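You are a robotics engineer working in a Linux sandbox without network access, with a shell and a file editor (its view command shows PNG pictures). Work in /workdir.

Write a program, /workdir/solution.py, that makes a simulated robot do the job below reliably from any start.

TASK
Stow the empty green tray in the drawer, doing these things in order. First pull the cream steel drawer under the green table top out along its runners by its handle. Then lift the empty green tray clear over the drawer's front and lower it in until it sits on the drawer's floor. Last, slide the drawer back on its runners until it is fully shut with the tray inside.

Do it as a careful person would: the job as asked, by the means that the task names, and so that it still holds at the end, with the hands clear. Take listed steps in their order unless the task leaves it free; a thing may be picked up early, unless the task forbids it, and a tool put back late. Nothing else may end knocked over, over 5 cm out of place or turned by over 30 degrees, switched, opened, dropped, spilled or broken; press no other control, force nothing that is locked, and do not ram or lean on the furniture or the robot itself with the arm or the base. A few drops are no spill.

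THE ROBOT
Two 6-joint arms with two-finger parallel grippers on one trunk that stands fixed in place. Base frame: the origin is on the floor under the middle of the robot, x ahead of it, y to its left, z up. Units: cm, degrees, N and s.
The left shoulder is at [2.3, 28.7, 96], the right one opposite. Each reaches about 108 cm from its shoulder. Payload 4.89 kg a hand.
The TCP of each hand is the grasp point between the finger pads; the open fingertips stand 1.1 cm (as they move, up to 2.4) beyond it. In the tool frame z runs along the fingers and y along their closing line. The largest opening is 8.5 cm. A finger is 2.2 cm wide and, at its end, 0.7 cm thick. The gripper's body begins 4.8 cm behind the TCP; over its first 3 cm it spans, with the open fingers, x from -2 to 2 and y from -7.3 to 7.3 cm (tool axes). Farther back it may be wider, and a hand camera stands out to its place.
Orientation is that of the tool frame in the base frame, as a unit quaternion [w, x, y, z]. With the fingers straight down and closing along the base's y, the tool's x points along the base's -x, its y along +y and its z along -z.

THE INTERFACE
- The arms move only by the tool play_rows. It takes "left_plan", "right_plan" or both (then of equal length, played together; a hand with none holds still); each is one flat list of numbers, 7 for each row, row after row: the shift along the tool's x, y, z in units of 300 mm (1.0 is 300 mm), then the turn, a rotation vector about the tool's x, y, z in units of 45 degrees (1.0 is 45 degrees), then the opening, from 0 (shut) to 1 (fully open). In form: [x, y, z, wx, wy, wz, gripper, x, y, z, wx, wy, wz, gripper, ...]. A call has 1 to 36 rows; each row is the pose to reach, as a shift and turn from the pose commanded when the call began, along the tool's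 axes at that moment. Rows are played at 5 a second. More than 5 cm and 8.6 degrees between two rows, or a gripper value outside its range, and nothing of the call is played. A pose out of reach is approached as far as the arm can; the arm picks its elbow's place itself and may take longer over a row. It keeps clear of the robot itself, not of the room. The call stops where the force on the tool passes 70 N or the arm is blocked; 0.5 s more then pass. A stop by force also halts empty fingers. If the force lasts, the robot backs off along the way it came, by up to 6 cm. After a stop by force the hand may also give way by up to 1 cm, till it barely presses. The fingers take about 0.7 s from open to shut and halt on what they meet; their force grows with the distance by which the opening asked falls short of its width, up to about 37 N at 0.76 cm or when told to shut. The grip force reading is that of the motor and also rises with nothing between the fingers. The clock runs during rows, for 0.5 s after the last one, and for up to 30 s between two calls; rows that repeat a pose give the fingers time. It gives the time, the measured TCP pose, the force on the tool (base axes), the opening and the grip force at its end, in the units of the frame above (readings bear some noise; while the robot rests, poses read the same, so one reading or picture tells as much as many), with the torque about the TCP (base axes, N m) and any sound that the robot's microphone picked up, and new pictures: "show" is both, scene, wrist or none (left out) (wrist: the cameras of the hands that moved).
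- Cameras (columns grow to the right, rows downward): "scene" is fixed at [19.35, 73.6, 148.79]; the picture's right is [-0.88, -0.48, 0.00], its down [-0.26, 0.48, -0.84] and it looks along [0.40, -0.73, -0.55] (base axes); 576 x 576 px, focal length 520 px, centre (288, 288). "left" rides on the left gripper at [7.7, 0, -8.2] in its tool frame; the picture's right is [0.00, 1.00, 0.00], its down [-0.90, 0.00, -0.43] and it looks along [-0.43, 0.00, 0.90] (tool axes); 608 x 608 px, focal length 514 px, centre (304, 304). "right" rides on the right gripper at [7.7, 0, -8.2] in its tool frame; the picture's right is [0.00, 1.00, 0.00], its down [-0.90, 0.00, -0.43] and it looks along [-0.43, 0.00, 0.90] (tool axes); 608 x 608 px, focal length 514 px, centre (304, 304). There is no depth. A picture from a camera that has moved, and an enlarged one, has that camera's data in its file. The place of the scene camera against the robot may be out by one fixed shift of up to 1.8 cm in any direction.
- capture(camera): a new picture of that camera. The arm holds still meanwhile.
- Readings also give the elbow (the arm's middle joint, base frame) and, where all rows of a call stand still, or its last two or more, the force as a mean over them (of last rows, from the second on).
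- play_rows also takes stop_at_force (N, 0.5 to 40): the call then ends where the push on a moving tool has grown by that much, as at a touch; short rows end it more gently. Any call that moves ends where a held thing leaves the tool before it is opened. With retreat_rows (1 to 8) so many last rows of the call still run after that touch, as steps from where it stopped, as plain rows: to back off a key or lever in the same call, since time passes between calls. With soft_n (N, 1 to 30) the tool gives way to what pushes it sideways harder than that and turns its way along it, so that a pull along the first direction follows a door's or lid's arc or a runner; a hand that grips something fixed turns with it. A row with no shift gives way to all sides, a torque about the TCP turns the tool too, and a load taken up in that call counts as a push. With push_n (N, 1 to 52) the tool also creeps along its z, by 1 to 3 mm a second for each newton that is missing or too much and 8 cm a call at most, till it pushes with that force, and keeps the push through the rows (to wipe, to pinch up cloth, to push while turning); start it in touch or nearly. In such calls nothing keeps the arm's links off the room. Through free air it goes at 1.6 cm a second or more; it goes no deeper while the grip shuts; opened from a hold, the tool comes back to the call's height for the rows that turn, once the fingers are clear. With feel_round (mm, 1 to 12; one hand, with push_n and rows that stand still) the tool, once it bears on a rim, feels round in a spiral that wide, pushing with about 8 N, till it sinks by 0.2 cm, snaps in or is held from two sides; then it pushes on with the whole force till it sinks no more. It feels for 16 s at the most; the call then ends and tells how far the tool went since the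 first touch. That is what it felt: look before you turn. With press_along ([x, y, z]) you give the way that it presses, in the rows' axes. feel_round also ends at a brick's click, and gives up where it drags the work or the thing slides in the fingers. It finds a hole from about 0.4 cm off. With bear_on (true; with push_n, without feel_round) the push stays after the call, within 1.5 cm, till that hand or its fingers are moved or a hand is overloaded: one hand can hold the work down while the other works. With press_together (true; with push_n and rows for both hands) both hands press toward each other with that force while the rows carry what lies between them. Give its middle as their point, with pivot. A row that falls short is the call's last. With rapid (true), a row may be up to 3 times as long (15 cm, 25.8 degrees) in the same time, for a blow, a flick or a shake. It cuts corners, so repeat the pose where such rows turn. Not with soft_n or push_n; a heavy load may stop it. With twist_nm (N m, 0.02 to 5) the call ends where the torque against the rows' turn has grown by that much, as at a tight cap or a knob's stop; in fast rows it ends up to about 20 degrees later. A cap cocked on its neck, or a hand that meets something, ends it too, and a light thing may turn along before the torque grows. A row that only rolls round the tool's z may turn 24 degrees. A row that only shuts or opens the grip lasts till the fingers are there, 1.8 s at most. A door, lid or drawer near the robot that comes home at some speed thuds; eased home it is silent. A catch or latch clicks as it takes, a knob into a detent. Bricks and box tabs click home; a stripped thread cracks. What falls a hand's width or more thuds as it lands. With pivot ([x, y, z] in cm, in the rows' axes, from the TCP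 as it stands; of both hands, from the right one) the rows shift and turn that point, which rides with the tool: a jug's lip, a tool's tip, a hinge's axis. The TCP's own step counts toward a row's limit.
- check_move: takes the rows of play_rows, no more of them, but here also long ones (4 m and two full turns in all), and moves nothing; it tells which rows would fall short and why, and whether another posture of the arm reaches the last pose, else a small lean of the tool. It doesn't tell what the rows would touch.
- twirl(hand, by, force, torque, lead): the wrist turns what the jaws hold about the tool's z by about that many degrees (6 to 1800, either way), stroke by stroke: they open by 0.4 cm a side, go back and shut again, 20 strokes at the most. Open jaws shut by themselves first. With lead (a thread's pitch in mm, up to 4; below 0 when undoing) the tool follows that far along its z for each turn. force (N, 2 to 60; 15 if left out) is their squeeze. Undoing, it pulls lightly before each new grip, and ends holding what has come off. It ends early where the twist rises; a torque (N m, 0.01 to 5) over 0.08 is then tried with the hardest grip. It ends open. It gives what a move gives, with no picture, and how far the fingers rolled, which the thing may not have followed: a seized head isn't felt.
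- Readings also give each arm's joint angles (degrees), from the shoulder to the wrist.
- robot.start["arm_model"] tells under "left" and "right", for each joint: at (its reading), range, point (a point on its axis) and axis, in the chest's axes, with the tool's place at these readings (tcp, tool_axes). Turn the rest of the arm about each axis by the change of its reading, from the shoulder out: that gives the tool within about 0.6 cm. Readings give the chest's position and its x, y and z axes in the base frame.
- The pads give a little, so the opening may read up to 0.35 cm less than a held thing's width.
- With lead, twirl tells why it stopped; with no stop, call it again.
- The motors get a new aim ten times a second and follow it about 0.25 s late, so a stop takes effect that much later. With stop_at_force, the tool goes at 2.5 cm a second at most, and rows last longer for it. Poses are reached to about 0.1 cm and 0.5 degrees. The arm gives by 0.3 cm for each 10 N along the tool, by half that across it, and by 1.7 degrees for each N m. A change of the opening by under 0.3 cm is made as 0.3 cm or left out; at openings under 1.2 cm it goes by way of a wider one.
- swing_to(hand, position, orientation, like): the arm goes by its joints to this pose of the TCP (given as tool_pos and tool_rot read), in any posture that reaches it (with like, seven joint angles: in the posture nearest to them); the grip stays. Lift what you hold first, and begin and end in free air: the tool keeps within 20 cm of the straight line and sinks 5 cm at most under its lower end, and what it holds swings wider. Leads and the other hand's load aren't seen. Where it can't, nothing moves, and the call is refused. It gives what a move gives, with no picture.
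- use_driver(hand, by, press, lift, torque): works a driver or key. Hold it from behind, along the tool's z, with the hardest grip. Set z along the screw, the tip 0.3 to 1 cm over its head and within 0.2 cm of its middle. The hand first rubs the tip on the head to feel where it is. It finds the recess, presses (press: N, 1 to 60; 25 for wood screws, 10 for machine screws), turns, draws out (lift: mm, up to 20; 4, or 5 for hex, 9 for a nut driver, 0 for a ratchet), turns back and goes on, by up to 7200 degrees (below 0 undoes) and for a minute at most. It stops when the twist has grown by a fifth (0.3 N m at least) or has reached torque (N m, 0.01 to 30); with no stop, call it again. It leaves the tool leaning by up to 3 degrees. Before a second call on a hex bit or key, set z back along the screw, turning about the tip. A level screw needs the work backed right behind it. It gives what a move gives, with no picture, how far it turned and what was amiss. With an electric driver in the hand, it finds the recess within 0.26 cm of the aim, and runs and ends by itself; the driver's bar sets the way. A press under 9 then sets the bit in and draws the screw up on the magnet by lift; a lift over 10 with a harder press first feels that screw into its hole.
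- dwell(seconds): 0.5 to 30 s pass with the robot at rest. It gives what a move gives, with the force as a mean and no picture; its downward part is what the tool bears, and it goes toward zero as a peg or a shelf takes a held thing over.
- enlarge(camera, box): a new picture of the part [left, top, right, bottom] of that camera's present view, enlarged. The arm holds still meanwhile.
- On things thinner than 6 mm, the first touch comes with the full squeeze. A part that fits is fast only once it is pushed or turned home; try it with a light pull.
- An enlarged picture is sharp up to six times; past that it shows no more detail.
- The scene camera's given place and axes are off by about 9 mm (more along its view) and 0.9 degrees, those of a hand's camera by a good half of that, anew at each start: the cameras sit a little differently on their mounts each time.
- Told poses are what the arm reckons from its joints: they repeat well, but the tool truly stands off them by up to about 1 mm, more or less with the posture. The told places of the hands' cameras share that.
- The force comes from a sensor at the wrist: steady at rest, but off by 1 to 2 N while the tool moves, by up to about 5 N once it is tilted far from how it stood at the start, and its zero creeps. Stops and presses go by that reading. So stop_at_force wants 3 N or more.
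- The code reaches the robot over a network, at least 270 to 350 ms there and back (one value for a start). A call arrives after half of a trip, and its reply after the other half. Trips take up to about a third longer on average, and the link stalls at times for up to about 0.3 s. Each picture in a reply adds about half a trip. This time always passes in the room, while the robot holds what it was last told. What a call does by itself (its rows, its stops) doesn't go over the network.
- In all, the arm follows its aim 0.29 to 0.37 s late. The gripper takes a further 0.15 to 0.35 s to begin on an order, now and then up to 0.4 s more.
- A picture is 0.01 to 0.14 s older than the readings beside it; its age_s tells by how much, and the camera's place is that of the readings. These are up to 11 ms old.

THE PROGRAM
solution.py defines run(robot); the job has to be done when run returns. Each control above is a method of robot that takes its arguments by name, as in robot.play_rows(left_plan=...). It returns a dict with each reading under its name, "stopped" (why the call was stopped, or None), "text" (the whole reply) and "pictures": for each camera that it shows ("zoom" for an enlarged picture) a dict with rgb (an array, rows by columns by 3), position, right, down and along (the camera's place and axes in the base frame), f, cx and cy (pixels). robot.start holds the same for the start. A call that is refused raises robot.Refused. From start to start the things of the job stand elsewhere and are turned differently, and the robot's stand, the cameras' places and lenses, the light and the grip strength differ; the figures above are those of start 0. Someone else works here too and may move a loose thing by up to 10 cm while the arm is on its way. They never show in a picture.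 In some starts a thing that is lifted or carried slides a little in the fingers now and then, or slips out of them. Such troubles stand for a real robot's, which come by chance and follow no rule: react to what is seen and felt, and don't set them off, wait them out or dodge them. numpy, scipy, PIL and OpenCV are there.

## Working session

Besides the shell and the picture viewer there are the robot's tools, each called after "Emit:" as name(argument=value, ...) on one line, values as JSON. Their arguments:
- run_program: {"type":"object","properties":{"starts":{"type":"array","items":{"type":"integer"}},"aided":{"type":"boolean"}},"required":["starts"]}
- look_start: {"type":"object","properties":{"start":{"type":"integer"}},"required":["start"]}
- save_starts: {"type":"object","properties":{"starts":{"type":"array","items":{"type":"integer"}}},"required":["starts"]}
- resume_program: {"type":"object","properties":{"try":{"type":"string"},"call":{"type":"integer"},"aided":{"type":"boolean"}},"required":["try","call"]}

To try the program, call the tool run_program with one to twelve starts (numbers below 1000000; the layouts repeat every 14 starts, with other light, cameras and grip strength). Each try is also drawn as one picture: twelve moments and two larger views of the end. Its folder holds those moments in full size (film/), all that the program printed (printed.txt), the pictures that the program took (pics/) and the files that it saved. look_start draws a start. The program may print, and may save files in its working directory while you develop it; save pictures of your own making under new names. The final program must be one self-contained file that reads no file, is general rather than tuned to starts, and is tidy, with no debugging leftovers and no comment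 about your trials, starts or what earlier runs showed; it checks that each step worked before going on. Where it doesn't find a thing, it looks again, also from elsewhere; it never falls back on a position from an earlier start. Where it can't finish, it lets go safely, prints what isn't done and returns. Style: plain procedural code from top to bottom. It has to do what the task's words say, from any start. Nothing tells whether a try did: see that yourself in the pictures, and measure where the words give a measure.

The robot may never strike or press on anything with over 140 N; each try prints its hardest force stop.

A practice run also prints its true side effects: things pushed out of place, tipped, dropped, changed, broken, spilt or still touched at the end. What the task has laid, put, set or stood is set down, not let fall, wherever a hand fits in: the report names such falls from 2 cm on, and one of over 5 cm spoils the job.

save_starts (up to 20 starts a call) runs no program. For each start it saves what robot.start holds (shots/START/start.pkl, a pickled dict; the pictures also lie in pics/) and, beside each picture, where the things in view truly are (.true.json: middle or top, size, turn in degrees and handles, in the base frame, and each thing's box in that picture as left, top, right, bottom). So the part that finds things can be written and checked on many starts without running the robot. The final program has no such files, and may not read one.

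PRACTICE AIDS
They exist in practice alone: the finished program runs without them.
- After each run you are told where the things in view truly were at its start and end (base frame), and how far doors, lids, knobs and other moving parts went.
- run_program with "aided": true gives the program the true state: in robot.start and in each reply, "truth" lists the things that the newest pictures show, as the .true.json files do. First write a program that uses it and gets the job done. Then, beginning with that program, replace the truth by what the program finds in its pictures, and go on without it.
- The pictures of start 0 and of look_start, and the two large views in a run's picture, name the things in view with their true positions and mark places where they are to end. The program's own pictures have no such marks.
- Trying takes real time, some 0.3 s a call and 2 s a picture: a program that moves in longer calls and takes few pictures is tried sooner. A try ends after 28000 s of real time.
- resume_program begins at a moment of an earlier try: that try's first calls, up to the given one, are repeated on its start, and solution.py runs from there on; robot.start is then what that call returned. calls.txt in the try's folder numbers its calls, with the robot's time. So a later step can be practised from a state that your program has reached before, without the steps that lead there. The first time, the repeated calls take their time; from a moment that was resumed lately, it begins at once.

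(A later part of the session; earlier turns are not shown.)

```bash
cd /workdir && wc -l solution.py && cat solution.py | head -420
```

```text
896 solution.py
"""Stow the empty green tray in the drawer under the green table.

The right hand works the drawer and the left hand carries the tray. Units: cm, degrees, N.
A pose is a pair (position, axes), the axes being the columns of a matrix in the base frame.
"""
import itertools

import cv2
import numpy as np
from scipy.optimize import least_squares
from scipy.spatial import KDTree
from scipy.spatial.transform import Rotation
from scipy.stats import siegelslopes

UP = np.array([0.0, 0.0, 1.0])
FINGERS_DOWN = np.diag([-1.0, 1.0, -1.0])

# The robot's build.
ARM_FOOT = {"left": np.array([6.0, 42.0, 96.0]), "right": np.array([6.0, -42.0, 96.0])}
LIMBS, WRIST_ASIDE, WRIST_AHEAD, HAND_LENGTH = 81.7, 13.3, 10.0, 24.2
SPARE_REACH, WRIST_RANGE, FULL_OPENING = 1.0, 168.0, 8.5
CAMERA_AT, CAMERA_PITCH = np.array([7.7, 0.0, -8.2]), 25.5
HAND_BALLS = [((0, 3.3, 0), 1.3), ((0, -3.3, 0), 1.3), ((0, 5.8, -7), 1.8), ((0, -5.8, -7), 1.8),
              ((8, 0, -9), 3.0), ((0, 0, -13), 4.5), ((0, 0, -19), 4.5), ((0, 0, -24), 6.0)]

# The tray's build.
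TRAY, TRAY_WALL = np.array([20.0, 16.0, 4.5]), 1.85
TRAY_CORNERS = np.array([np.array([x, y, z]) * size / 2 for x in (-1, 1) for y in (-1, 1)
                         for z, size in ((1, TRAY), (-1, TRAY - [0.8, 0.8, 0]))])

# The drawer's build, from the middle of its handle's bar: x inward, y to the left, z up.
BAR_LENGTH, BAR_WIDTH = 12.7, 1.2
FRONT_X, INSIDE_X, INSIDE_Y = 4.0, (7.5, 41.5), 18.5
FLOOR_Z, RIM_Z = -5.5, 6.5
TABLE_X, TABLE_Z = 4.5, 13.0

FLOOR_GREY = np.array([0.97, 1.0, 1.04])

# How the job is done.
PULL = 35.0            # nearly the whole length of the runners
BAR_IN_HAND = 0.8      # the bar lies this far beyond the TCP
CARRY_HEIGHT = 9.5     # the tray's foot over the table top, clear of the other trays
TURNING_SPOT = (21.0, 31.0, 0.0)  # from here the way to the drawer leads over no bare floor
TRAY_OPENING = 6.5
LEFT_REST = np.array([55.0, 32.0, 112.0]), FINGERS_DOWN

now = {}               # the newest readings
colour_cast = {}       # of each hand's camera


# ---------------------------------------------------------------- geometry

def unit(v):
    return v / np.linalg.norm(v)


def turn(axis, degrees):
    return Rotation.from_rotvec(unit(np.array(axis, float)) * degrees, degrees=True).as_matrix()


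def turn_vector(axes):
    return Rotation.from_matrix(axes).as_rotvec(degrees=True)


def turn_by(vector):
    return Rotation.from_rotvec(vector, degrees=True).as_matrix()


def wrap(degrees):
    return (degrees + 180) % 360 - 180


def slant(axes):
    """How far a thing is from level."""
    return np.degrees(np.arccos(np.clip(axes[2, 2], -1, 1)))


def compose(a, b):
    return a[0] + a[1] @ b[0], a[1] @ b[1]


def invert(a):
    return -a[1].T @ a[0], a[1].T


def locate(frame, points):
    """Points given in a frame, in the frame's parent."""
    return frame[0] + np.asarray(points) @ frame[1].T


def shifted(pose, by):
    return pose[0] + by, pose[1]


def at_height(pose, height):
    return shifted(pose, (height - pose[0][2]) * UP)


# ---------------------------------------------------------------- moving

def hand_pose(hand):
    w, x, y, z = now[hand + "_tool_rot"]
    return np.array(now[hand + "_tool_pos"], float), Rotation.from_quat([x, y, z, w]).as_matrix()


def arm_shape(hand, pose):
    """The arm's spare reach, last joint's roll, heading and forearm's end at a tool pose."""
    position, axes = pose
    side = 1 if hand == "left" else -1
    wrist = position - HAND_LENGTH * axes[:, 2]
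    x, y, _ = wrist - ARM_FOOT[hand]
    heading = np.arctan2(y, x) + side * np.arcsin(min(1.0, WRIST_ASIDE / np.hypot(x, y)))
    aside = np.array([-np.sin(heading), np.cos(heading), 0.0])
    ahead = unit(np.cross(axes[:, 2], aside))
    forearm_end = wrist - WRIST_AHEAD * ahead + side * WRIST_ASIDE * aside
    roll = np.degrees(np.arctan2(-axes[:, 1] @ ahead, -axes[:, 0] @ ahead))
    spare = LIMBS - np.linalg.norm(forearm_end - ARM_FOOT[hand])
    return spare, roll, np.degrees(heading), forearm_end


def in_reach(hand, pose):
    spare, roll, _, _ = arm_shape(hand, pose)
    return spare > SPARE_REACH and abs(roll) < WRIST_RANGE


def drawn_in(hand, pose):
    """The pose, drawn level toward the shoulder as far as it takes to be within the arm's length."""
    for _ in range(4):
        spare, _, _, forearm_end = arm_shape(hand, pose)
        if spare >= SPARE_REACH:
            break
        pose = shifted(pose, (SPARE_REACH - spare) * unit((ARM_FOOT[hand] - forearm_end) * [1, 1, 0]))
    return pose


def yaw_and_lean(hand, pose):
    """Split an orientation into a yaw, counted within the wrist's range, and a lean."""
    _, _, z, w = Rotation.from_matrix(FINGERS_DOWN @ pose[1]).as_quat()
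    _, roll, heading, _ = arm_shape(hand, pose)
    yaw = heading + roll + wrap(-2 * np.degrees(np.arctan2(z, w)) - heading - roll)
    return yaw, turn_vector((turn(UP, yaw) @ FINGERS_DOWN).T @ pose[1])


def line(hand, start, goal, step=3.5, pivot=np.zeros(3)):
    """Poses that take the point `pivot` of the tool from one pose to another, as straight as reach allows."""
    (yaw0, lean0), (yaw1, lean1) = yaw_and_lean(hand, start), yaw_and_lean(hand, goal)
    point0, point1 = start[0] + start[1] @ pivot, goal[0] + goal[1] @ pivot
    angle = abs(yaw1 - yaw0) + np.linalg.norm(lean1 - lean0)
    fewest = int(max(np.linalg.norm(point1 - point0) / step, angle / 6.5)) + 1
    for count in range(fewest, 3 * fewest + 1):
        poses = []
        for s in np.arange(1, count + 1) / count:
            axes = turn(UP, yaw0 + s * (yaw1 - yaw0)) @ FINGERS_DOWN @ turn_by(lean0 + s * (lean1 - lean0))
            poses.append(drawn_in(hand, (point0 + s * (point1 - point0) - axes @ pivot, axes)))
        if all(np.linalg.norm(a[0] - b[0]) < 4.8 for a, b in zip([start] + poses, poses)):
            break
    return poses


def play(robot, hand, poses, opening, **options):
    """Play poses in one call. False if the call was stopped."""
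    origin = invert(hand_pose(hand))
    plan = []
    for pose in poses:
        shift, axes = compose(origin, pose)
        plan += [*(shift / 30), *(turn_vector(axes) / 45), opening / FULL_OPENING]
    now.update(robot.play_rows(**{hand + "_plan": [float(v) for v in plan]}, **options))
    return not now["stopped"]


def move(robot, hand, goal, opening=FULL_OPENING, step=3.5, pivot=np.zeros(3), **options):
    """Go straight to a pose. False if the hand was stopped or fell short."""
    for _ in range(6):
        poses = line(hand, hand_pose(hand), goal, step, pivot)
        if not play(robot, hand, poses[:26], opening, **options):
            return False
        if len(poses) <= 26:
            break
    return np.linalg.norm(hand_pose(hand)[0] - poses[-1][0]) < 1.5


def travel(robot, hand, goal, opening=FULL_OPENING, step=3.5):
    """A move of an empty hand through free air, which has to arrive."""
    if not move(robot, hand, goal, opening, step):
        raise RuntimeError(f"the {hand} hand did not get to {np.round(goal[0])}")


def set_fingers(robot, hand, opening, **options):
    play(robot, hand, [hand_pose(hand)] * 7, opening, **options)
    return now[hand + "_grip_width"]


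def view_pose(target, distance, tilt, yaw=0.0, below=0.0):
    """The tool pose whose camera has the target `below` degrees under the picture's middle."""
    axes = turn(UP, yaw) @ turn([0, 1, 0], -tilt) @ FINGERS_DOWN
    sight = turn(UP, yaw) @ turn([0, 1, 0], -(tilt + CAMERA_PITCH + below)) @ -UP
    return target - distance * sight - axes @ CAMERA_AT, axes


# ---------------------------------------------------------------- pictures

def tidy(mask, operation, rows, columns):
    return cv2.morphologyEx(mask.astype(np.uint8), operation, np.ones((rows, columns), np.uint8))


def colours(pic):
    """Hue (degrees), saturation and brightness (0 to 1)."""
    rgb = cv2.GaussianBlur(pic["rgb"].astype(np.float32) / 255, (0, 0), 1.3)
    return cv2.split(cv2.cvtColor(rgb, cv2.COLOR_RGB2HSV))


def learn_colour_cast(hand, pic):
    """Judge a camera's cast from the grey floor, which fills most of its first picture."""
    _, saturation, brightness = colours(pic)
    grey = pic["rgb"][(saturation < 0.45) & (brightness > 0.15)] + 1.0
    colour_cast[hand] = np.median(grey / grey[:, 1:2], axis=0) / FLOOR_GREY if len(grey) > 5000 else 1.0


def look(robot, hand):
    pic = robot.capture(camera=hand)["pictures"][hand]
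    return dict(pic, rgb=pic["rgb"] / colour_cast[hand])


def project(pic, points):
    d = points - pic["position"]
    depth = np.maximum(d @ pic["along"], 1.0)
    return np.stack([pic["cx"] + pic["f"] * (d @ pic["right"]) / depth,
                     pic["cy"] + pic["f"] * (d @ pic["down"]) / depth], axis=-1)


def ray(pic, u, v):
    return pic["along"] + ((u - pic["cx"]) * pic["right"] + (v - pic["cy"]) * pic["down"]) / pic["f"]


def meeting_point(pics, points):
    """Where the lines of sight through these points meet, and by how much they miss it."""
    sights = [unit(point - pic["position"]) for point, pic in zip(points, pics)]
    normals = [np.eye(3) - np.outer(sight, sight) for sight in sights]
    middle = np.linalg.lstsq(sum(normals), sum(n @ p for n, p in zip(normals, points)), rcond=None)[0]
    return middle, max(np.linalg.norm(n @ (p - middle)) for n, p in zip(normals, points))


def sample(pic, image, grid):
    """The image's values at a grid of points in space; NaN outside the picture."""
    uv = (project(pic, grid) - 0.5).astype(np.float32)
    return cv2.remap(image.astype(np.float32), uv[..., 0], uv[..., 1], cv2.INTER_LINEAR,
                     borderValue=float("nan"))


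def greens(pic):
    """Green pixels, including those that glare has paled."""
    hue, saturation, brightness = colours(pic)
    coloured = ((saturation > 0.47) & (brightness > 0.06)) | ((saturation > 0.25) & (brightness > 0.33))
    return coloured & (hue > 105) & (hue < 175)


def tray_greens(pic):
    """The tray's green is yellower than the table's."""
    hue, saturation, _ = colours(pic)
    return greens(pic) & (hue < 138 + 6 * saturation)


def fingers(pic):
    """The dark grey of the robot's own fingers, with a margin."""
    _, saturation, brightness = colours(pic)
    dark = tidy((saturation < 0.4) & (brightness < 0.22), cv2.MORPH_OPEN, 5, 5)
    return tidy(dark, cv2.MORPH_DILATE, 21, 21) > 0


def yellowness(pic):
    """About 0.2 higher on cream paint than on steel or the grey floor, in any light."""
    rgb = cv2.GaussianBlur(pic["rgb"].astype(np.float32), (0, 0), 1.0) + 4
    return np.log((rgb[..., 0] + rgb[..., 1]) / (2 * rgb[..., 2]))


# ---------------------------------------------------------------- finding the drawer

def edge_plane(pic):
    """The normal of the plane through the camera and the table's near edge, or None."""
    green = tidy(greens(pic), cv2.MORPH_OPEN, 9, 25)
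    u = np.flatnonzero(green.any(axis=0) & (green[3] == 0))[::4]
    if len(u) < 30:
        return None
    v = green[:, u].argmax(axis=0)
    slope, offset = siegelslopes(v, u)
    on_edge = abs(v - slope * u - offset) < 3
    if on_edge.sum() < 30:
        return None
    slope, offset = np.polyfit(u[on_edge], v[on_edge], 1)
    return unit(np.cross(ray(pic, 0, offset), ray(pic, 600, 600 * slope + offset)))


def drawer_guess(far, near):
    """A rough pose of the handle from two pictures of the table's edge, or None."""
    planes = [edge_plane(far), edge_plane(near)]
    if planes[0] is None or planes[1] is None:
        return None
    along = unit(sum(np.cross(n, UP) * np.sign(np.cross(n, UP)[1]) for n in planes))
    edge = np.linalg.solve(planes + [along], [planes[0] @ far["position"], planes[1] @ near["position"],
                                              along @ far["position"]])
    aside, height = np.meshgrid(np.arange(-60, 60, 0.25), np.arange(-4, -34, -0.25))
    grid = edge + aside[..., None] * along + height[..., None] * UP
    yellow = yellowness(far)
    yellow = sample(far, yellow - np.median(yellow[:150]), grid)
    cream = (yellow > 0.12) & (yellow < 0.4) & (sample(far, colours(far)[2], grid) > 0.25)
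    cream = tidy(tidy(cream, cv2.MORPH_CLOSE, 5, 9), cv2.MORPH_OPEN, 17, 101)
    count, _, stats, middles = cv2.connectedComponentsWithStats(cream)
    if count < 2:
        return None
    column, row = middles[1 + stats[1:, cv2.CC_STAT_AREA].argmax()].astype(int)
    inward = np.cross(along, UP)
    return grid[row, column] - TABLE_X * inward, np.column_stack([inward, along, UP])


def sight_bar(pic, handle):
    """A point on the line of sight to the middle of the steel bar near `handle`, or None."""
    cell = 0.05
    along = handle[1][:, 1]
    across = unit(np.cross(along, handle[0] - pic["position"]))
    a, b = np.meshgrid(np.arange(-320, 321) * cell, np.arange(-110, 111) * cell)
    grid = handle[0] + a[..., None] * along + b[..., None] * across
    yellow = sample(pic, yellowness(pic), grid)
    grey = np.clip(np.nan_to_num(np.nanpercentile(yellow, 75) - yellow), 0, 0.2)
    length, width = int(BAR_LENGTH / cell) | 1, int(BAR_WIDTH / cell) | 1
    bar, wider, longer, shorter = (cv2.boxFilter(grey, -1, size, normalize=False) for size in (
        (length, width), (length, width + 20), (length + 30, width), (length - 30, width)))
    flanks = bar / (length * width) - (wider - bar) / (length * 20)
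    ends = (2 * bar - shorter - longer) / (30 * width)
    inner = np.s_[width:-width, length // 2 + 15:-length // 2 - 15]
    score = (flanks + ends / 2)[inner]
    best = np.unravel_index(score.argmax(), score.shape)
    if flanks[inner][best] < 0.06 or ends[inner][best] < 0.04:
        return None
    return grid[inner][best]


def locate_bar(pics, handle):
    """The handle's pose where the lines of sight of several pictures meet, or None."""
    for _ in range(2):
        points = [sight_bar(pic, handle) for pic in pics]
        if any(point is None for point in points):
            return None
        middle, miss = meeting_point(pics, points)
        handle = middle, handle[1]
    return handle if miss < 1.0 else None


def front_views(handle):
    yaw = turn_vector(handle[1])[2]
    return view_pose(handle[0], 28, 20, yaw), view_pose(handle[0], 25, 45, yaw, below=8)


def find_handle(robot):
    """Find the shut drawer's handle: roughly from above, then closely from the front."""
    for x, y in ((48, -22), (44, -42), (44, -5), (38, -30)):
        pics = []
        for position in ((x, y, 112.0), (x + 18, y, 102.0)):
            travel(robot, "right", (np.array(position), FINGERS_DOWN))
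            pics.append(look(robot, "right"))
        guess = drawer_guess(*pics)
        if guess is None:
            continue
        views = front_views(guess)
        above = shifted(views[0], (pics[1]["position"][2] - 8 - views[0][0][2]) * UP)
        travel(robot, "right", above)
        pics = []
        for view in views:
            move(robot, "right", view)
            pics.append(look(robot, "right"))
        handle = locate_bar(pics, guess)
        if handle is not None:
            return handle
        travel(robot, "right", above)
    raise RuntimeError("the drawer's handle was not found")


# ---------------------------------------------------------------- working the drawer

def handle_grip(handle, out):
    """The tool's pose on the bar with the drawer `out` cm open.

    The hand leans back from the table's edge while the drawer is in, and rolls upright round
    the bar as it comes out; that and a lean to the left keep the wrist off the robot's body.
    """
    tilt = np.interp(out, (3, 23), (45, 26))
    axes = turn([0, 1, 0], -tilt) @ turn([1, 0, 0], -45) @ turn(UP, 90) @ FINGERS_DOWN
    return compose(handle, (np.array([-out, 0, 0]) - BAR_IN_HAND * axes[:, 2], axes))


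def beside_handle(handle, out, back):
    grip = handle_grip(handle, out)
    return shifted(grip, -back * grip[1][:, 2])


def bar_in_hand():
    position, axes = hand_pose("right")
    return position + BAR_IN_HAND * axes[:, 2]


def drawn_out(handle):
    return float((handle[0] - bar_in_hand()) @ handle[1][:, 0])


def holds_bar():
    return abs(now["right_grip_width"] - BAR_WIDTH) < 0.4


def handle_opening(out):
    return np.interp(out, (3, 23), (4.3, 2.8))


def leave_handle(robot, handle):
    """Open the fingers a little, draw them off the bar and rise in front of the table."""
    out = drawn_out(handle)
    opening = handle_opening(out)
    set_fingers(robot, "right", opening)
    pose = hand_pose("right")
    pose = shifted(pose, -(4 if out > 10 else 10) * pose[1][:, 2])
    move(robot, "right", pose, opening, step=0.8)
    move(robot, "right", shifted(pose, 20 * UP + (5 if out > 20 else -3) * handle[1][:, 0]), opening)
```

```bash
cd /workdir && sed -n 420,896p solution.py
```

```text
    move(robot, "right", shifted(pose, 20 * UP + (5 if out > 20 else -3) * handle[1][:, 0]), opening)


def take_handle(robot, handle, out):
    """Slip the fingers over the bar and shut them, giving way so that they centre on it."""
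    opening = handle_opening(out)
    if out > 10:
        travel(robot, "right", shifted(beside_handle(handle, out, 4), 20 * UP + 5 * handle[1][:, 0]), opening)
        travel(robot, "right", shifted(beside_handle(handle, out, 4), 4 * UP), opening)
        travel(robot, "right", beside_handle(handle, out, 4), opening, step=1.5)
    else:
        travel(robot, "right", beside_handle(handle, out, 10), opening)
        travel(robot, "right", beside_handle(handle, out, 5), opening, step=1.5)
    if move(robot, "right", handle_grip(handle, out), opening, step=0.4, stop_at_force=8):
        set_fingers(robot, "right", 0, soft_n=4)
        if holds_bar():
            return True
    leave_handle(robot, handle)
    return False


def slide(robot, handle, to, force, step=1.2):
    """Slide the held drawer along its runners. False if something stopped it."""
    start = drawn_out(handle)
    outs = np.linspace(start, to, min(36, int(abs(to - start) / step) + 1) + 1)
    held = bar_in_hand() + start * handle[1][:, 0], handle[1]
    return play(robot, "right", [handle_grip(held, out) for out in outs[1:]], 0,
                stop_at_force=force, soft_n=8)


def slide_to(robot, handle, to):
    """Slide the held drawer, with a second try where it sticks. Gives how far out it then is."""
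    for _ in range(2):
        if holds_bar() and abs(drawn_out(handle) - to) > 2:
            slide(robot, handle, to, 40)
    return drawn_out(handle)


def open_drawer(robot):
    """Pull the drawer out by its handle. Gives the handle's shut pose and how far it is out."""
    for _ in range(3):
        handle = find_handle(robot)
        if take_handle(robot, handle, 0.0):
            break
    else:
        raise RuntimeError("the handle could not be gripped")
    handle = bar_in_hand(), handle[1]
    out = slide_to(robot, handle, PULL)
    if not holds_bar() or out < PULL - 7:
        raise RuntimeError(f"the drawer came out by {out:.0f} cm only")
    inward = unit((handle[0] - bar_in_hand()) * [1, 1, 0])
    handle = handle[0], np.column_stack([inward, np.cross(UP, inward), UP])
    leave_handle(robot, handle)
    return handle, out


def see_drawer_out(robot, handle, out):
    """Watch the open drawer from its right. Gives how far out the rim of its front is seen."""
    middle = locate(handle, (24.0 - out, 0, TABLE_Z))
    travel(robot, "right", view_pose(middle, 62, 22, turn_vector(handle[1])[2] + 90, below=-3))
    pic = look(robot, "right")
    outs, aside = np.meshgrid(np.arange(15, 42, 0.1), np.arange(-14, 15, 2.0))
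    rim = locate(handle, np.dstack([FRONT_X - outs, aside, np.full_like(outs, RIM_Z)]))
    cream = np.clip(np.nan_to_num(np.median(sample(pic, yellowness(pic), rim), axis=0)), 0, 0.12) - 0.06
    return outs[0, np.cumsum(cream).argmax()]


def shut_drawer(robot, handle, out):
    """Slide the drawer in, and ease it home till it bears against its stop where it began."""
    for offset in (0.0, 1.2, -1.2, 0.0):
        if not take_handle(robot, handle, out + offset):
            continue
        out = slide_to(robot, handle, 1.0)
        for force in (12, 20, 30):
            if out > 3.5 or not holds_bar():
                break
            bears = not slide(robot, handle, -1.0, force, step=0.07)
            out = drawn_out(handle)
            if bears and holds_bar() and out < 0.3:
                leave_handle(robot, handle)
                return
        leave_handle(robot, handle)
    raise RuntimeError(f"the drawer is still {out:.1f} cm open")


# ---------------------------------------------------------------- finding the tray

def beyond_hull(corners, points):
    """How far each point lies outside the convex hull of the corners (pixels)."""
    hull = corners[cv2.convexHull(corners.astype(np.float32), returnPoints=False)[:, 0]]
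    sides = np.roll(hull, -1, axis=0) - hull
    normals = np.column_stack([sides[:, 1], -sides[:, 0]]) / np.linalg.norm(sides, axis=1)[:, None]
    return (points @ normals.T - (hull * normals).sum(axis=1)).max(axis=1)


def tray_outline(pic):
    """Points of the tray's outer outline in a picture, without hidden parts and stray bits, or None."""
    mask = tray_greens(pic)
    for operation, size in ((cv2.MORPH_OPEN, 3), (cv2.MORPH_CLOSE, 5), (cv2.MORPH_OPEN, 7)):
        mask = tidy(mask, operation, size, size)
    pieces, _ = cv2.findContours(mask, cv2.RETR_EXTERNAL, cv2.CHAIN_APPROX_NONE)
    largest = max((cv2.contourArea(piece) for piece in pieces), default=0)
    if largest < 1500:
        return None
    points = np.vstack([piece[:, 0] for piece in pieces if cv2.contourArea(piece) > 0.15 * largest])
    hidden = fingers(pic)
    hidden[:4] = hidden[-4:] = hidden[:, :4] = hidden[:, -4:] = True
    points = points[~hidden[points[:, 1], points[:, 0]] & (beyond_hull(points, points) > -3)]
    points = points[KDTree(points).query_ball_point(points, 30, return_length=True) > 25] + 0.5
    return points[::len(points) // 150 + 1] if len(points) > 80 else None


def sight_to_middle(pic, outline):
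    return ray(pic, *(outline.min(axis=0) + outline.max(axis=0)) / 2)


def fit_tray(views, guess, leeway):
    """Fit the tray's box to outlines; `leeway` is how far the guess may be off in position (3)
    and turn (3). Gives the pose and how much of the outlines it explains (0 to 1)."""
    def pose_at(x):
        return guess[0] + x[:3] * leeway[:3], turn_by(x[3:] * leeway[3:]) @ guess[1]

    def misfit(x):
        corners = locate(pose_at(x), TRAY_CORNERS)
        return np.concatenate([beyond_hull(project(pic, corners), points) for pic, points in views])

    x = np.zeros(6)
    for scale in (None, 8.0, 3.0):
        weight = 1 / np.sqrt(1 + (misfit(x) / scale) ** 2) if scale else 1.0
        x = least_squares(lambda x: np.r_[weight * misfit(x), 5 * x], x, max_nfev=20).x
    return pose_at(x), float(np.mean(np.exp(-(misfit(x) / 6) ** 2)))


def right_way_round(pics, tray):
    """Turn a fitted box so that its z points out of the open side, where the inner walls show dark."""
    pic = max(pics, key=lambda pic: abs(unit(pic["position"] - tray[0]) @ tray[1][:, 2]))
    facing = np.sign((pic["position"] - tray[0]) @ tray[1][:, 2])
    x, y = np.meshgrid(*(np.linspace(-half, half, 60) for half in TRAY[:2] / 2 - TRAY_WALL - 0.2))
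    face = locate(tray, np.dstack([x, y, np.full_like(x, facing * TRAY[2] / 2)]))
    dark, usual = np.nanpercentile(sample(pic, pic["rgb"][..., 1], face), (5, 50))
    return tray if (dark < 0.82 * usual) == (facing > 0) else (tray[0], tray[1] @ turn([1, 0, 0], 180))


def tray_from_views(views):
    """The tray's pose from two outlines, and how well it fits: level if that explains them."""
    pics = [pic for pic, _ in views]
    middle, _ = meeting_point(pics, [pic["position"] + sight_to_middle(pic, points) for pic, points in views])
    yaws = [turn(UP, yaw) for yaw in range(0, 180, 30)]
    leans = [np.eye(3)] + [turn(axis, angle) for axis in np.eye(3)[:2] for angle in (30, -30, 70, -70)]
    level = max((fit_tray(views, (middle, yaw), np.array([10, 10, 10, 0, 0, 90])) for yaw in yaws),
                key=lambda fit: fit[1])
    guesses = [level[0]] + [(middle, yaw @ lean) for yaw in yaws for lean in leans if level[1] < 0.85]
    free = max((fit_tray(views, guess, np.array([10, 10, 10, 60, 60, 60])) for guess in guesses),
               key=lambda fit: fit[1])
    tray, share = free if 12 < slant(free[0][1]) < 168 and free[1] > level[1] + 0.03 else level
    return right_way_round(pics, tray), share


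def support_height(handle, middle):
    """The height of what a tray with this middle would stand on: the table or the drawer's floor."""
    x, _, z = locate(invert(handle), middle)
    return handle[0][2] + (TABLE_Z if x > TABLE_X and z > RIM_Z else FLOOR_Z)


def stands_flat(tray, handle):
    return slant(tray[1]) < 6 and abs(tray[0][2] - TRAY[2] / 2 - support_height(handle, tray[0])) < 2.5


def stands_in_drawer(tray, handle, out):
    x, y, z = locate(invert(handle), tray[0])
    return stands_flat(tray, handle) and z < 0 and abs(y) < INSIDE_Y and INSIDE_X[0] < x + out < INSIDE_X[1]


def look_down(robot, handle, spot, roll):
    """A picture of a spot from above, leaning by `roll` to one side, with the tray's outline in it."""
    yaw = np.degrees(np.arctan2(*(spot - ARM_FOOT["left"])[1::-1])) + 10
    sideways = turn(turn(UP, yaw)[:, 0], roll)
    for tilt in range(0, 45, 5):
        view = compose((spot, sideways), view_pose(np.zeros(3), 42, tilt, yaw, below=-5))
        view = at_height(view, max(view[0][2], handle[0][2] + TABLE_Z + 15))
        if in_reach("left", view):
            break
    move(robot, "left", view)
    pic = look(robot, "left")
    return pic, tray_outline(pic)


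def find_tray(robot, handle, out, near):
    """Look for the tray near a point, then over the table and the drawer. Gives its pose and a picture."""
    spots = locate(handle, [(22, 42, TABLE_Z), (22 - out, 0, 0), (18, 10, TABLE_Z), (24, 68, TABLE_Z),
                            (-8, 30, 0), (22, 42, TABLE_Z)])
    for spot in spots if near is None else [near, *spots]:
        for _ in range(3):
            views = [look_down(robot, handle, spot, -12)]
            pic, points = views[0]
            if points is None:
                break
            sight = sight_to_middle(pic, points)
            seen = pic["position"] + sight * (spot[2] - pic["position"][2]) / min(sight[2], -0.3)
            centred, spot = np.linalg.norm(seen - spot) < 7, seen
            if not centred:
                continue
            views.append(look_down(robot, handle, spot, 12))
            if views[1][1] is None:
                break
            tray, share = tray_from_views(views)
            if tray[0][2] < handle[0][2] + FLOOR_Z - 10:
                raise RuntimeError("the tray lies on the floor, out of reach")
            if share > 0.6 and stands_flat(tray, handle):
                return at_height(tray, support_height(handle, tray[0]) + TRAY[2] / 2), pic
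            if share > 0.6:
                return tray, pic
    raise RuntimeError("the tray was not found")


# ---------------------------------------------------------------- planning the tray's way

def wall_grips():
    """Grips on the tray's walls, best first, as (awkwardness, reach, grip).

    Both are tool poses in the tray's frame: `reach` before the fingers shut and `grip` after.
    They differ where the hand leans outward to reach a far tray, which then tips into line.
    """
    grips = []
    for wall, side, pitch, share, lean in itertools.product(
            range(4), (1, -1), (-45, -37, -30, -20, -10, 0, 10, 20), (0, 0.5, -0.5, 1, -1), (0, 10, 20, 26)):
        outward = turn(UP, 90 * wall)[:, 0]
        along = side * np.cross(UP, outward)
        aside = share * (TRAY[1 - wall % 2] / 2 - TRAY_WALL - 1.9 - abs(pitch) / 30)
        axes = np.column_stack([along, np.cross(-UP, along), -UP]) @ turn([0, 1, 0], -pitch)
        position = (TRAY[wall % 2] - TRAY_WALL) / 2 * outward + aside * along + (3.5 - TRAY[2] / 2) * UP
        grips.append((abs(pitch) / 10 + abs(aside) + (wall % 2 == 0) + lean / 2,
                      (position, turn(side * along, lean) @ axes), (position, axes)))
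    return sorted(grips, key=lambda grip: grip[0])


def hand_is_clear(pose, handle, out):
    """Whether the left hand and wrist keep off the table and the open drawer's walls and floor."""
    balls = [(locate(pose, middle), radius) for middle, radius in HAND_BALLS]
    for middle, radius in balls + [(arm_shape("left", pose)[3], 7.0)]:
        x, y, z = locate(invert(handle), middle)
        inside = min(x + out - INSIDE_X[0], INSIDE_Y - abs(y))
        to_wall = np.hypot(max(0, inside, -inside - 3.5), max(0, z - RIM_Z))
        to_table = np.hypot(max(0, TABLE_X - x), max(0, z - TABLE_Z))
        if min(to_wall, to_table, z - FLOOR_Z) < radius + 0.7:
            return False
    return True


def crowding(pic, others, pose, handle):
    """The share of the table under the low parts of the left hand that other things take up."""
    ring = np.array([turn(UP, angle)[:, 0] for angle in range(0, 360, 30)])
    points = np.array([locate(pose, middle) + (radius + 1.5) * ring for middle, radius in HAND_BALLS[:5]])
    points[..., 2] = handle[0][2] + TABLE_Z
    on_table = locate(invert(handle), points)[..., 0] > TABLE_X + 3
    return np.mean(on_table & (sample(pic, others, points) > 0.5))


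def carry_height(handle):
    return handle[0][2] + TABLE_Z + CARRY_HEIGHT + TRAY[2] / 2


def way_to(tray, place, handle, out):
    """The tray's poses from lifted to over its place: it is squared up while still over the table."""
    if stands_in_drawer(tray, handle, out):
        return [at_height(pose, place[0][2] + 3.5) for pose in (tray, place)]
    on_table = locate(invert(handle), tray[0])[0] > TABLE_X + 3
    squared = [(locate(handle, TURNING_SPOT), place[1])] if on_table else []
    return [at_height(pose, carry_height(handle)) for pose in (tray, *squared, place)]


def way_cost(way, grip, handle):
    """A way costs by its length in rows, and much more where the arm's reach bends it over the floor."""
    middle = invert(grip)[0]
    poses = [pose for a, b in zip(way, way[1:])
             for pose in line("left", drawn_in("left", compose(a, grip)), compose(b, grip), 4.5, middle)]
    x, y, _ = locate(invert(handle), [locate(pose, middle) for pose in poses]).T
    return len(poses) / 14 + np.sum(np.clip(np.minimum(TABLE_X + 6 - x, y - INSIDE_Y + 3), 0, 3)) / 2


def plan_place(tray, grip, handle, out):
    """The handiest square place in the drawer for a tray held by this grip, as (cost, pose)."""
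    middle = np.array([(INSIDE_X[0] - out + TABLE_X) / 2, 0, FLOOR_Z + TRAY[2] / 2])
    best = np.inf, None
    for quarter in range(4):
        axes = turn(UP, 90 * quarter)
        away_from_wrist = -unit(axes @ locate(grip, (0, 0, -HAND_LENGTH)) * [1, 1, 0])
        for aside in (2.0, 5.0):
            place = compose(handle, (middle + away_from_wrist * [2.0, aside, 0], axes))
            way, lowered = way_to(tray, place, handle, out), compose(place, grip)
            if (in_reach("left", compose(way[-1], grip)) and in_reach("left", lowered)
                    and hand_is_clear(lowered, handle, out)):
                best = min(best, (way_cost(way, grip, handle), place), key=lambda option: option[0])
                break
    return best


def plan_tray(tray, pic, handle, out, missed):
    """Choose a grip, unlike those that missed, and a place in the drawer that it can reach."""
    if slant(tray[1]) > 120:
        raise RuntimeError("the tray lies upside down")
    others = tidy(~greens(pic) & ~fingers(pic), cv2.MORPH_OPEN, 15, 15)
    best = np.inf, None
    for cost, reach, grip in wall_grips():
        if cost >= best[0]:
            break
        pick = compose(tray, reach)
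        if not (in_reach("left", pick) and hand_is_clear(pick, handle, out)):
            continue
        place_cost, place = plan_place(tray, grip, handle, out)
        cost += place_cost + 40 * crowding(pic, others, pick, handle)
        cost += sum(5 for miss in missed if np.linalg.norm(miss[0] - tray[0]) < 1.5
                    and np.linalg.norm(miss[1] - pick[0]) < 6)
        if cost < best[0]:
            best = cost, reach, grip, place
    if best[1] is None:
        raise RuntimeError("the tray lies where the hand cannot take it")
    return best[1:]


# ---------------------------------------------------------------- moving the tray

def holds_tray():
    return abs(now["left_grip_width"] - TRAY_WALL) < 0.9


def tray_still_there(robot, tray, within):
    """Look closely. Gives the tray's refined pose, or None if it isn't where it was."""
    pic = look(robot, "left")
    points = tray_outline(pic)
    if points is None:
        return None
    seen, share = fit_tray([(pic, points)], tray, np.array([2, 2, 0.2, 0, 0, 5]))
    turned = turn_vector(seen[1] @ tray[1].T)[2]
    return seen if share > 0.6 and np.linalg.norm(seen[0] - tray[0]) < within and abs(turned) < 6 else None


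def leave_tray(robot, handle, opening):
    """Open the fingers, draw them off the wall and rise to the carrying height."""
    if now["left_grip_width"] < opening - 0.5:
        set_fingers(robot, "left", opening)
    pose = hand_pose("left")
    pose = shifted(pose, 5 * unit(UP - pose[1][:, 2]))
    move(robot, "left", pose, opening, step=1.0)
    if pose[0][2] < carry_height(handle):
        move(robot, "left", at_height(pose, carry_height(handle)), opening)


def take_tray(robot, tray, reach, handle):
    """Grip the tray by a wall, looking again on the way down. True if the fingers hold it."""
    backward = tray[1] @ unit(UP - reach[1][:, 2])
    hover = shifted(compose(tray, reach), 10 * backward)
    above = at_height(hover, max(hover[0][2], carry_height(handle) + 1))
    if not (move(robot, "left", above, TRAY_OPENING) and move(robot, "left", hover, TRAY_OPENING)):
        return False
    tray = tray_still_there(robot, tray, 4.0)
    if tray is None:
        return False
    pick = compose(tray, reach)
    move(robot, "left", shifted(pick, 6 * backward), TRAY_OPENING, step=1.5)
    move(robot, "left", pick, TRAY_OPENING, step=0.4, stop_at_force=5)
    if np.linalg.norm(hand_pose("left")[0] - pick[0]) > 1.5 or tray_still_there(robot, tray, 2.5) is None:
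        return False
    set_fingers(robot, "left", 0)
    return holds_tray()


def held_tray(grip):
    return compose(hand_pose("left"), invert(grip))


def carry(robot, grip, goal, step, **options):
    """Bring the held tray to a pose. False if the hand was stopped or has lost it."""
    return move(robot, "left", compose(goal, grip), 0, step, invert(grip)[0], **options) and holds_tray()


def seen_grip(robot, grip):
    """Look at the carried tray with the right hand's camera. Gives the new grip if it has shifted."""
    pic = look(robot, "right")
    points = tray_outline(pic)
    if points is None:
        return None
    seen, share = fit_tray([(pic, points)], held_tray(grip), np.array([3, 3, 3, 15, 15, 15]))
    shift, axes = compose(invert(held_tray(grip)), seen)
    has_shifted = np.linalg.norm(shift[:2]) > 3 or np.linalg.norm(turn_vector(axes)) > 10
    return compose(invert(seen), hand_pose("left")) if share > 0.75 and has_shifted else None


def set_down(robot, grip, place):
    """Lower the tray till its support bears it. False if it meets something higher up, or is lost."""
    if held_tray(grip)[0][2] > place[0][2] + 6 and not carry(robot, grip, shifted(place, 5.5 * UP), 2.5):
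        return False
    carry(robot, grip, shifted(place, -2.5 * UP), 0.3, stop_at_force=12)
    return holds_tray() and -2.0 < held_tray(grip)[0][2] - place[0][2] < 4.2


def bring_tray(robot, grip, place, handle, out):
    """Lift the held tray, carry it over its place and set it down there. True if it was set down."""
    lifted, *way = way_to(held_tray(grip), place, handle, out)
    if not (carry(robot, grip, lifted, 1.5) and all(carry(robot, grip, pose, 4.5) for pose in way)):
        return False
    seen = seen_grip(robot, grip)
    other = None if seen is None else plan_place(held_tray(seen), seen, handle, out)[1]
    if other is not None:
        grip, place = seen, other
        if not carry(robot, grip, at_height(place, lifted[0][2]), 2.5):
            return False
    return set_down(robot, grip, place)


def put_back(robot, grip, tray, handle):
    """Return a tray whose way was blocked to where it was taken from."""
    if np.linalg.norm((held_tray(grip)[0] - tray[0])[:2]) > 5:
        carry(robot, grip, at_height(held_tray(grip), carry_height(handle)), 1.5)
        carry(robot, grip, at_height(tray, carry_height(handle)), 2.5)
    if not set_down(robot, grip, tray) and holds_tray():
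        raise RuntimeError("the tray's way is blocked")


def stow_tray(robot, handle, out):
    """Take the tray up, again if need be, until it has been set down and is seen in the drawer."""
    near, set_in, missed = None, False, []
    for _ in range(12):
        tray, pic = find_tray(robot, handle, out, near)
        if set_in and stands_in_drawer(tray, handle, out):
            return
        reach, grip, place = plan_tray(tray, pic, handle, out, missed)
        near, set_in = tray[0], False
        if not take_tray(robot, tray, reach, handle):
            missed.append((tray[0], compose(tray, grip)[0]))
            leave_tray(robot, handle, TRAY_OPENING)
            continue
        set_in = bring_tray(robot, grip, place, handle, out)
        if holds_tray() and not set_in:
            missed.append((tray[0], compose(tray, grip)[0]))
            put_back(robot, grip, tray, handle)
        near = held_tray(grip)[0]
        near[2] = support_height(handle, near) + TRAY[2] / 2
        leave_tray(robot, handle, 4.5)
    raise RuntimeError("the tray could not be set in the drawer")


# ---------------------------------------------------------------- the job

def let_go(robot):
    """Set down or release whatever the hands still hold, and draw them back."""
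    if holds_tray():
        move(robot, "left", shifted(hand_pose("left"), -35 * UP), 0, step=0.5, stop_at_force=8)
    for hand, holds, opening in (("left", holds_tray(), 4.5), ("right", holds_bar(), 3.0)):
        if holds:
            set_fingers(robot, hand, opening)
            pose = hand_pose(hand)
            move(robot, hand, shifted(pose, -6 * pose[1][:, 2]), opening, step=0.8)


def run(robot):
    now.update(robot.start)
    for hand in ("left", "right"):
        learn_colour_cast(hand, robot.start["pictures"][hand])
    to_do = ["open the drawer", "set the tray in it", "shut the drawer"]
    try:
        travel(robot, "left", LEFT_REST)
        handle, out = open_drawer(robot)
        seen_out = see_drawer_out(robot, handle, out)
        if abs(seen_out - out) > 4:
            raise RuntimeError("the drawer is not seen to be open")
        to_do.pop(0)

        stow_tray(robot, handle, out)
        to_do.pop(0)

        travel(robot, "left", LEFT_REST)
        shut_drawer(robot, handle, out + see_drawer_out(robot, handle, out) - seen_out)
        print("Done: the tray is in the drawer and the drawer is shut.")
    except (RuntimeError, ValueError, robot.Refused) as trouble:
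        print(f"Not done: {', '.join(to_do)} ({trouble}).")
        let_go(robot)
```

View /workdir/runs/022_start5010/film.png

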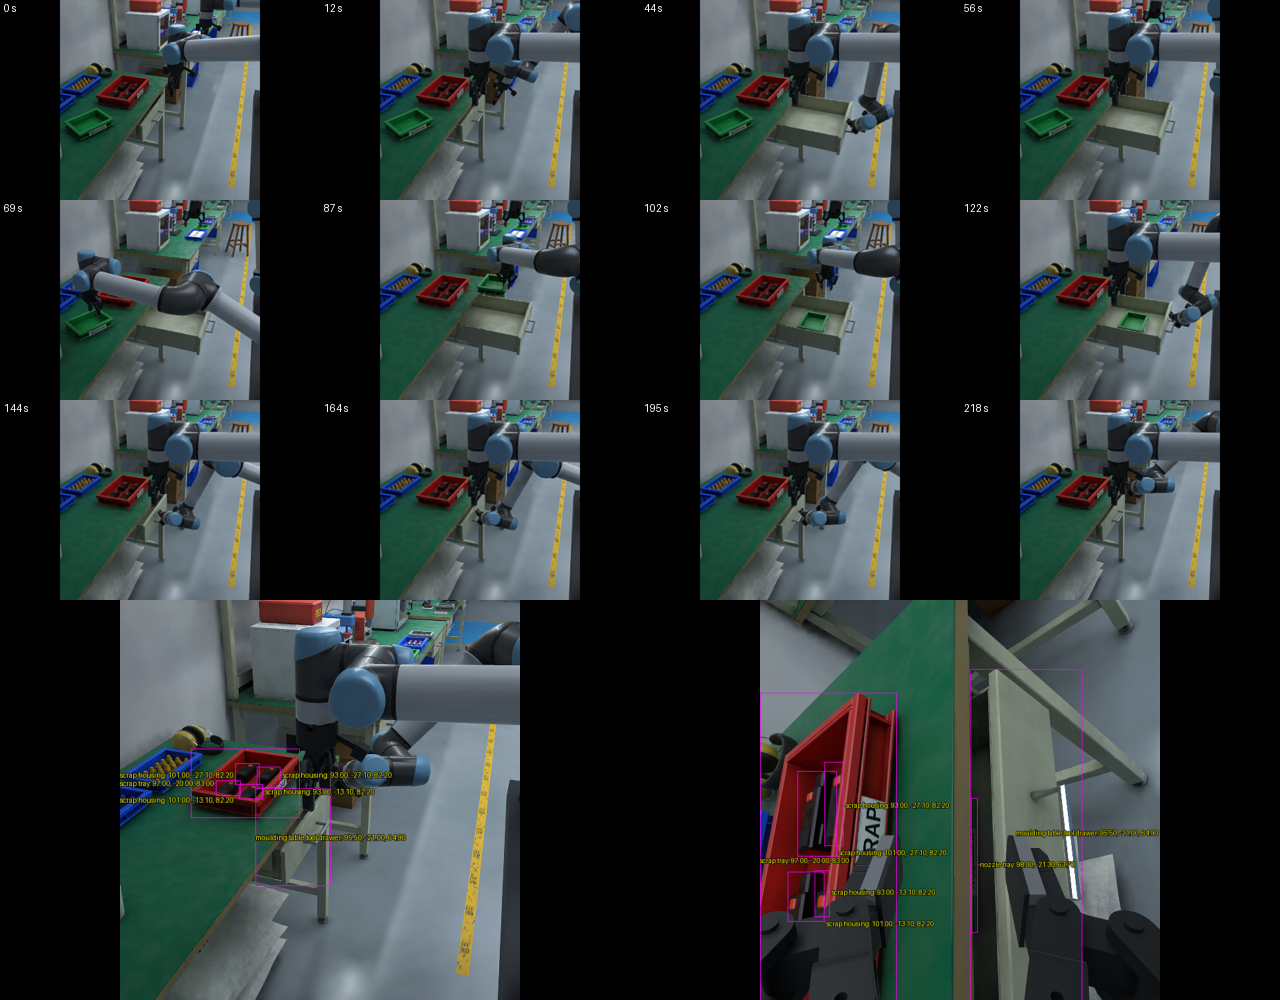

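```bash
cd /workdir && cat dev/build.sh && cat dev/wrap.py | head -80 && cat dev/lg.py && bash dev/build.sh && md5sum solution.py
```

```text
#!/bin/sh
cd /workdir; cat dev/main.py dev/wrap.py > solution.py


# ======== development wrapper ========
import pickle as _pk, sys as _sys, functools as _ft, traceback as _tb
_LOG=open('log.txt','w')
def _l(*a): print(*a,file=_LOG,flush=True)
def _f(x):
    if isinstance(x,tuple) and len(x)==2 and getattr(x[1],'shape',None)==(3,3):
        return f"<{np.round(x[0],2)} {np.round(turn_vector(x[1]),1)}>"
    if isinstance(x,dict): return 'pic'
    if isinstance(x,(tuple,list)): return '('+', '.join(_f(y) for y in x)+')'
    if isinstance(x,np.ndarray): return str(np.round(x,2)) if x.size<10 else f'arr{x.shape}'
    if isinstance(x,float): return f'{x:.2f}'
    return str(x)
class _Proxy:
    def __init__(s,r): s.r=r; s.start=r.start; s.Refused=r.Refused; s.n=0; s.tr=None
    def __getattr__(s,name):
        def call(**kw):
            s.n+=1
            who='/'.join(f.name for f in _tb.extract_stack()[:-1] if f.name not in('play','move','run','_run','w','travel','look','<module>'))[-60:]
            r=getattr(s.r,name)(**kw)
            t=''
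            for x in r.get('truth') or []:
                if x['name']=='nozzle tray': t+=f" TRAY {x['centre']} y{x['yaw']} t{x['tilt']}"
                if 'now' in x: t+=f" DR {x['now']}"
            if name=='capture':
                p=dict(r['pictures'][kw['camera']]); _pk.dump({'pic':p,'truth':r.get('truth'),'now':{k:v for k,v in now.items() if k not in('pictures','truth')},'cast':dict(colour_cast)},open(f'c{s.n:03d}.pkl','wb'))
                _l(s.n,'CAP',kw['camera'],who.split('/')[-1],t)
            elif name=='play_rows':
                h='left' if 'left_plan' in kw else 'right'
                snd=[l for l in r['text'].split('\n') if 'sound' in l or 'heard' in l]
                _l(s.n,f"{r['time']:.0f}s",h[0],'/'.join(who.split('/')[-2:]),len(kw[h+'_plan'])//7,r[h+'_tool_pos'],'F',r[h+'_ft_force'],'T',r[h+'_ft_torque'],'w',r[h+'_grip_width'],r[h+'_gripper_force'],('STOP '+r['stopped'][:110]) if r['stopped'] else '',*snd,t if t!=s.tr else '')
            else: _l(s.n,name,r['text'][:200].replace('\n',' '))
            s.tr=t
            return r
        return call
def _trace(name):
    f=globals()[name]
    def w(*a,**k):
        r=f(*a,**k); _l('   ->',name,_f(r)); return r
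    globals()[name]=w
for _n in ('drawer_guess','locate_bar','open_drawer','tray_from_views','plan_tray','tray_still_there','seen_grip','set_down','take_handle','take_tray','see_drawer_out','bottom_up'):
    if _n in globals(): _trace(_n)
_run=run
def run(robot):
    _run(_Proxy(robot))
import sys,re
# compact log: lg.py run from to
f=open(f'/workdir/runs/{sys.argv[1]}/log.txt').read().split('\n'); a,b=int(sys.argv[2]),int(sys.argv[3]); n=0
for l in f:
    m=re.match(r'(\d+) ',l)
    if m: n=int(m.group(1))
    if a<=n<=b:
        l=re.sub(r' T \[[^\]]*\]','',l) if len(sys.argv)<5 else l
        l=re.sub(r'STOP stopped in (row \d+) \(\w+ hand\): (.{0,50}).*?(  DR|$)',r'STOP \1 \2 \3',l)
        l=re.sub(r'DR [\d.]+ TRAY','TRAY',l) if ' l ' in l[:14] or 'CAP left' in l else l
        l=re.sub(r'\w+/(\w+) (\d+) \[',r'\1 \2 [',l)
        print(re.sub(' +',' ',l))
1e3d841ee4acf6ec8a8ae396764cd7bf  solution.py
```

Emit:
run_program(starts=[5010])

```text
start 5010: the program ran to its end; ended at 159 s after 57 calls; force stops 0; side effects: none; picture: runs/023_start5010/film.png
truly, at the start (base frame, cm): moulding table tool drawer middle [95.5, -21.0, 64.9], slid to 0.0 (shut 0.0, open 36.0); nozzle tray middle [98.3, 19.4, 82.2], turned -116.0 degrees
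truly, at the end (base frame, cm): moulding table tool drawer middle [95.5, -21.0, 64.9], slid to 0.0 (shut 0.0, open 36.0); nozzle tray middle [97.9, -21.4, 63.7], turned -90.0 degrees; scrap housing middle [93.0, -13.1, 82.2], turned -90.0 degrees; scrap housing middle [93.0, -27.1, 82.2], turned -90.0 degrees; scrap tray middle [97.0, -20.0, 83.0], turned -90.0 degrees; scrap housing middle [101.0, -13.1, 82.2], turned -90.0 degrees; scrap housing middle [101.0, -27.1, 82.2], turned -90.0 degrees
truly, parts that move: moulding table tool drawer slides from 0 (shut) to 360 (open) mm: 0 at the start, 0 to 343.3 on the way, 0 at the end
Done: the tray is in the drawer and the drawer is shut.
```

```bash
cd /workdir && cp dev/main.py solution.py && md5sum solution.py && python dev/lg.py 023_start5010 7 20 | cut -c1-230; echo ...; python dev/lg.py 023_start5010 44 60 | cut -c1-230; echo; paste <(sed -n 1,60p runs/022_start5010/calls.txt) <(sed -n 1,60p runs/023_start5010/calls.txt) | sed -n '8,20p;45,60p'
```

```text
6a97a3a4bbcaba446d6968295554c2d9  solution.py
7 13s r find_handle 6 [62.92, -22.22, 81.03] F [0.1, 0.0, 0.6] w 8.53 0.1 
8 CAP right find_handle 
9 15s r find_handle 4 [59.64, -22.39, 71.23] F [1.2, 0.0, 1.7] w 8.53 0.1 
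10 CAP right find_handle 
 -> locate_bar <[ 72.63 -21.47 66.57] [0. 0. 0.]>
11 22s r take_handle 26 [67.28, -13.79, 71.97] F [-2.6, -1.5, -1.3] w 4.32 0.2 
12 23s r take_handle 4 [69.71, -17.37, 69.47] F [-2.3, -1.1, -0.7] w 4.32 0.0 
13 27s r take_handle 13 [72.21, -20.95, 66.95] F [-2.4, -1.0, -1.0] w 4.32 0.1 
14 30s r set_fingers 7 [72.39, -20.91, 67.14] F [0.7, -0.4, 3.0] w 1.16 36.1 
 -> take_handle True
15 44s r slide 30 [38.06, -20.93, 67.38] F [14.8, -1.8, 2.8] w 1.16 35.6 
16 48s r set_fingers 7 [38.06, -20.93, 67.38] F [-2.0, -1.3, -1.5] w 2.86 0.0 
17 50s r leave_handle 5 [36.25, -18.23, 69.68] F [-2.4, -1.6, -1.8] w 2.86 0.1 
18 52s r leave_handle 6 [41.84, -18.03, 89.9] F [-2.5, -1.2, -1.5] w 2.79 0.1 
 -> open_drawer (<[ 72.79 -21.48 66.74] [0. 0. 0.]>, 34.47)
19 56s r see_drawer_out 15 [62.28, -54.81, 119.19] F [1.6, 1.7, 1.4] w 8.47 0.0 
20 CAP right see_drawer_out 
 -> see_drawer_out 33.60
...
44 CAP left look_down 
 -> tray_from_views (<[ 63.54 -21.49 63.42] [ 0. 0. 89.8]>, 0.98)
45 114s l _run_code 17 [54.81, 31.97, 112.02] F [0.2, 0.0, 0.2] w 8.53 0.0 
46 115s r see_drawer_out 1 [62.28, -54.77, 119.28] F [2.1, 0.9, 1.3] w 8.47 0.2 
47 CAP right see_drawer_out 
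 -> see_drawer_out 33.60
48 120s r take_handle 15 [41.78, -18.21, 89.64] F [-2.3, -2.0, -1.3] w 2.75 0.1 
49 122s r take_handle 5 [36.84, -17.98, 73.76] F [-2.5, -1.6, -1.3] w 2.75 0.0 
50 123s r take_handle 3 [36.84, -18.13, 69.81] F [-2.6, -1.5, -1.2] w 2.75 0.0 
51 126s r take_handle 10 [37.98, -20.94, 67.22] F [-2.4, -1.0, -1.5] w 2.75 0.1 
52 129s r set_fingers 7 [38.12, -20.93, 67.25] F [1.5, -2.0, -0.8] w 1.16 36.2 
 -> take_handle True
53 143s r slide 28 [70.83, -20.95, 67.09] F [-18.8, -3.6, 0.4] w 1.16 35.7 
54 150s r slide 36 [72.48, -20.94, 67.09] F [-3.7, -1.8, -1.0] w 1.16 35.3 STOP row 29 the force on the tool changed by as much as was as 
55 153s r set_fingers 7 [72.47, -20.94, 67.09] F [-2.6, -1.3, -1.2] w 4.32 0.1 
56 156s r leave_handle 13 [67.57, -13.8, 72.1] F [-2.3, -1.7, -1.3] w 4.32 0.1 
57 158s r leave_handle 6 [64.57, -13.9, 92.05] F [-2.1, -1.5, -1.6] w 4.32 0.1 


8 12.6 s capture	8 12.9 s capture
9 14.6 s play_rows	9 14.8 s play_rows
10 14.9 s capture	10 15.1 s capture
11 21.4 s play_rows	11 21.5 s play_rows
12 23.1 s play_rows	12 23.2 s play_rows
13 26.6 s play_rows	13 26.8 s play_rows
14 29.6 s play_rows	14 29.6 s play_rows
15 44.4 s play_rows	15 44.5 s play_rows
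16 47.6 s play_rows	16 47.6 s play_rows
17 49.7 s play_rows	17 49.6 s play_rows
18 51.8 s play_rows	18 51.8 s play_rows
19 56.0 s play_rows	19 55.8 s play_rows
20 56.4 s capture	20 56.1 s capture
45 114.5 s play_rows	45 114.2 s play_rows
46 115.6 s play_rows	46 115.3 s play_rows
47 116.0 s capture	47 115.7 s capture
48 120.0 s play_rows	48 119.8 s play_rows
49 122.0 s play_rows	49 121.7 s play_rows
50 123.6 s play_rows	50 123.2 s play_rows
51 126.7 s play_rows	51 126.2 s play_rows
52 129.7 s play_rows	52 129.1 s play_rows
53 144.0 s play_rows	53 143.3 s play_rows
54 152.1 s play_rows	54 149.7 s play_rows
55 156.0 s play_rows	55 152.7 s play_rows
56 159.8 s play_rows	56 156.2 s play_rows
57 163.6 s play_rows	57 158.4 s play_rows
58 167.1 s play_rows	
59 169.3 s play_rows	
60 171.4 s play_rows	
```

```bash
cd /workdir && cat > solution.py <<'EOF'
def run(robot):
    s = robot.start
    print(s.get("time"), s["right_tool_pos"], s["right_ft_force"], s["right_grip_width"], "stopped:", s.get("stopped"))
    r = robot.capture(camera="right")
    print([(x["name"], x.get("now")) for x in r.get("truth", []) if "now" in x])
EOF
```

```text
(no output)
```

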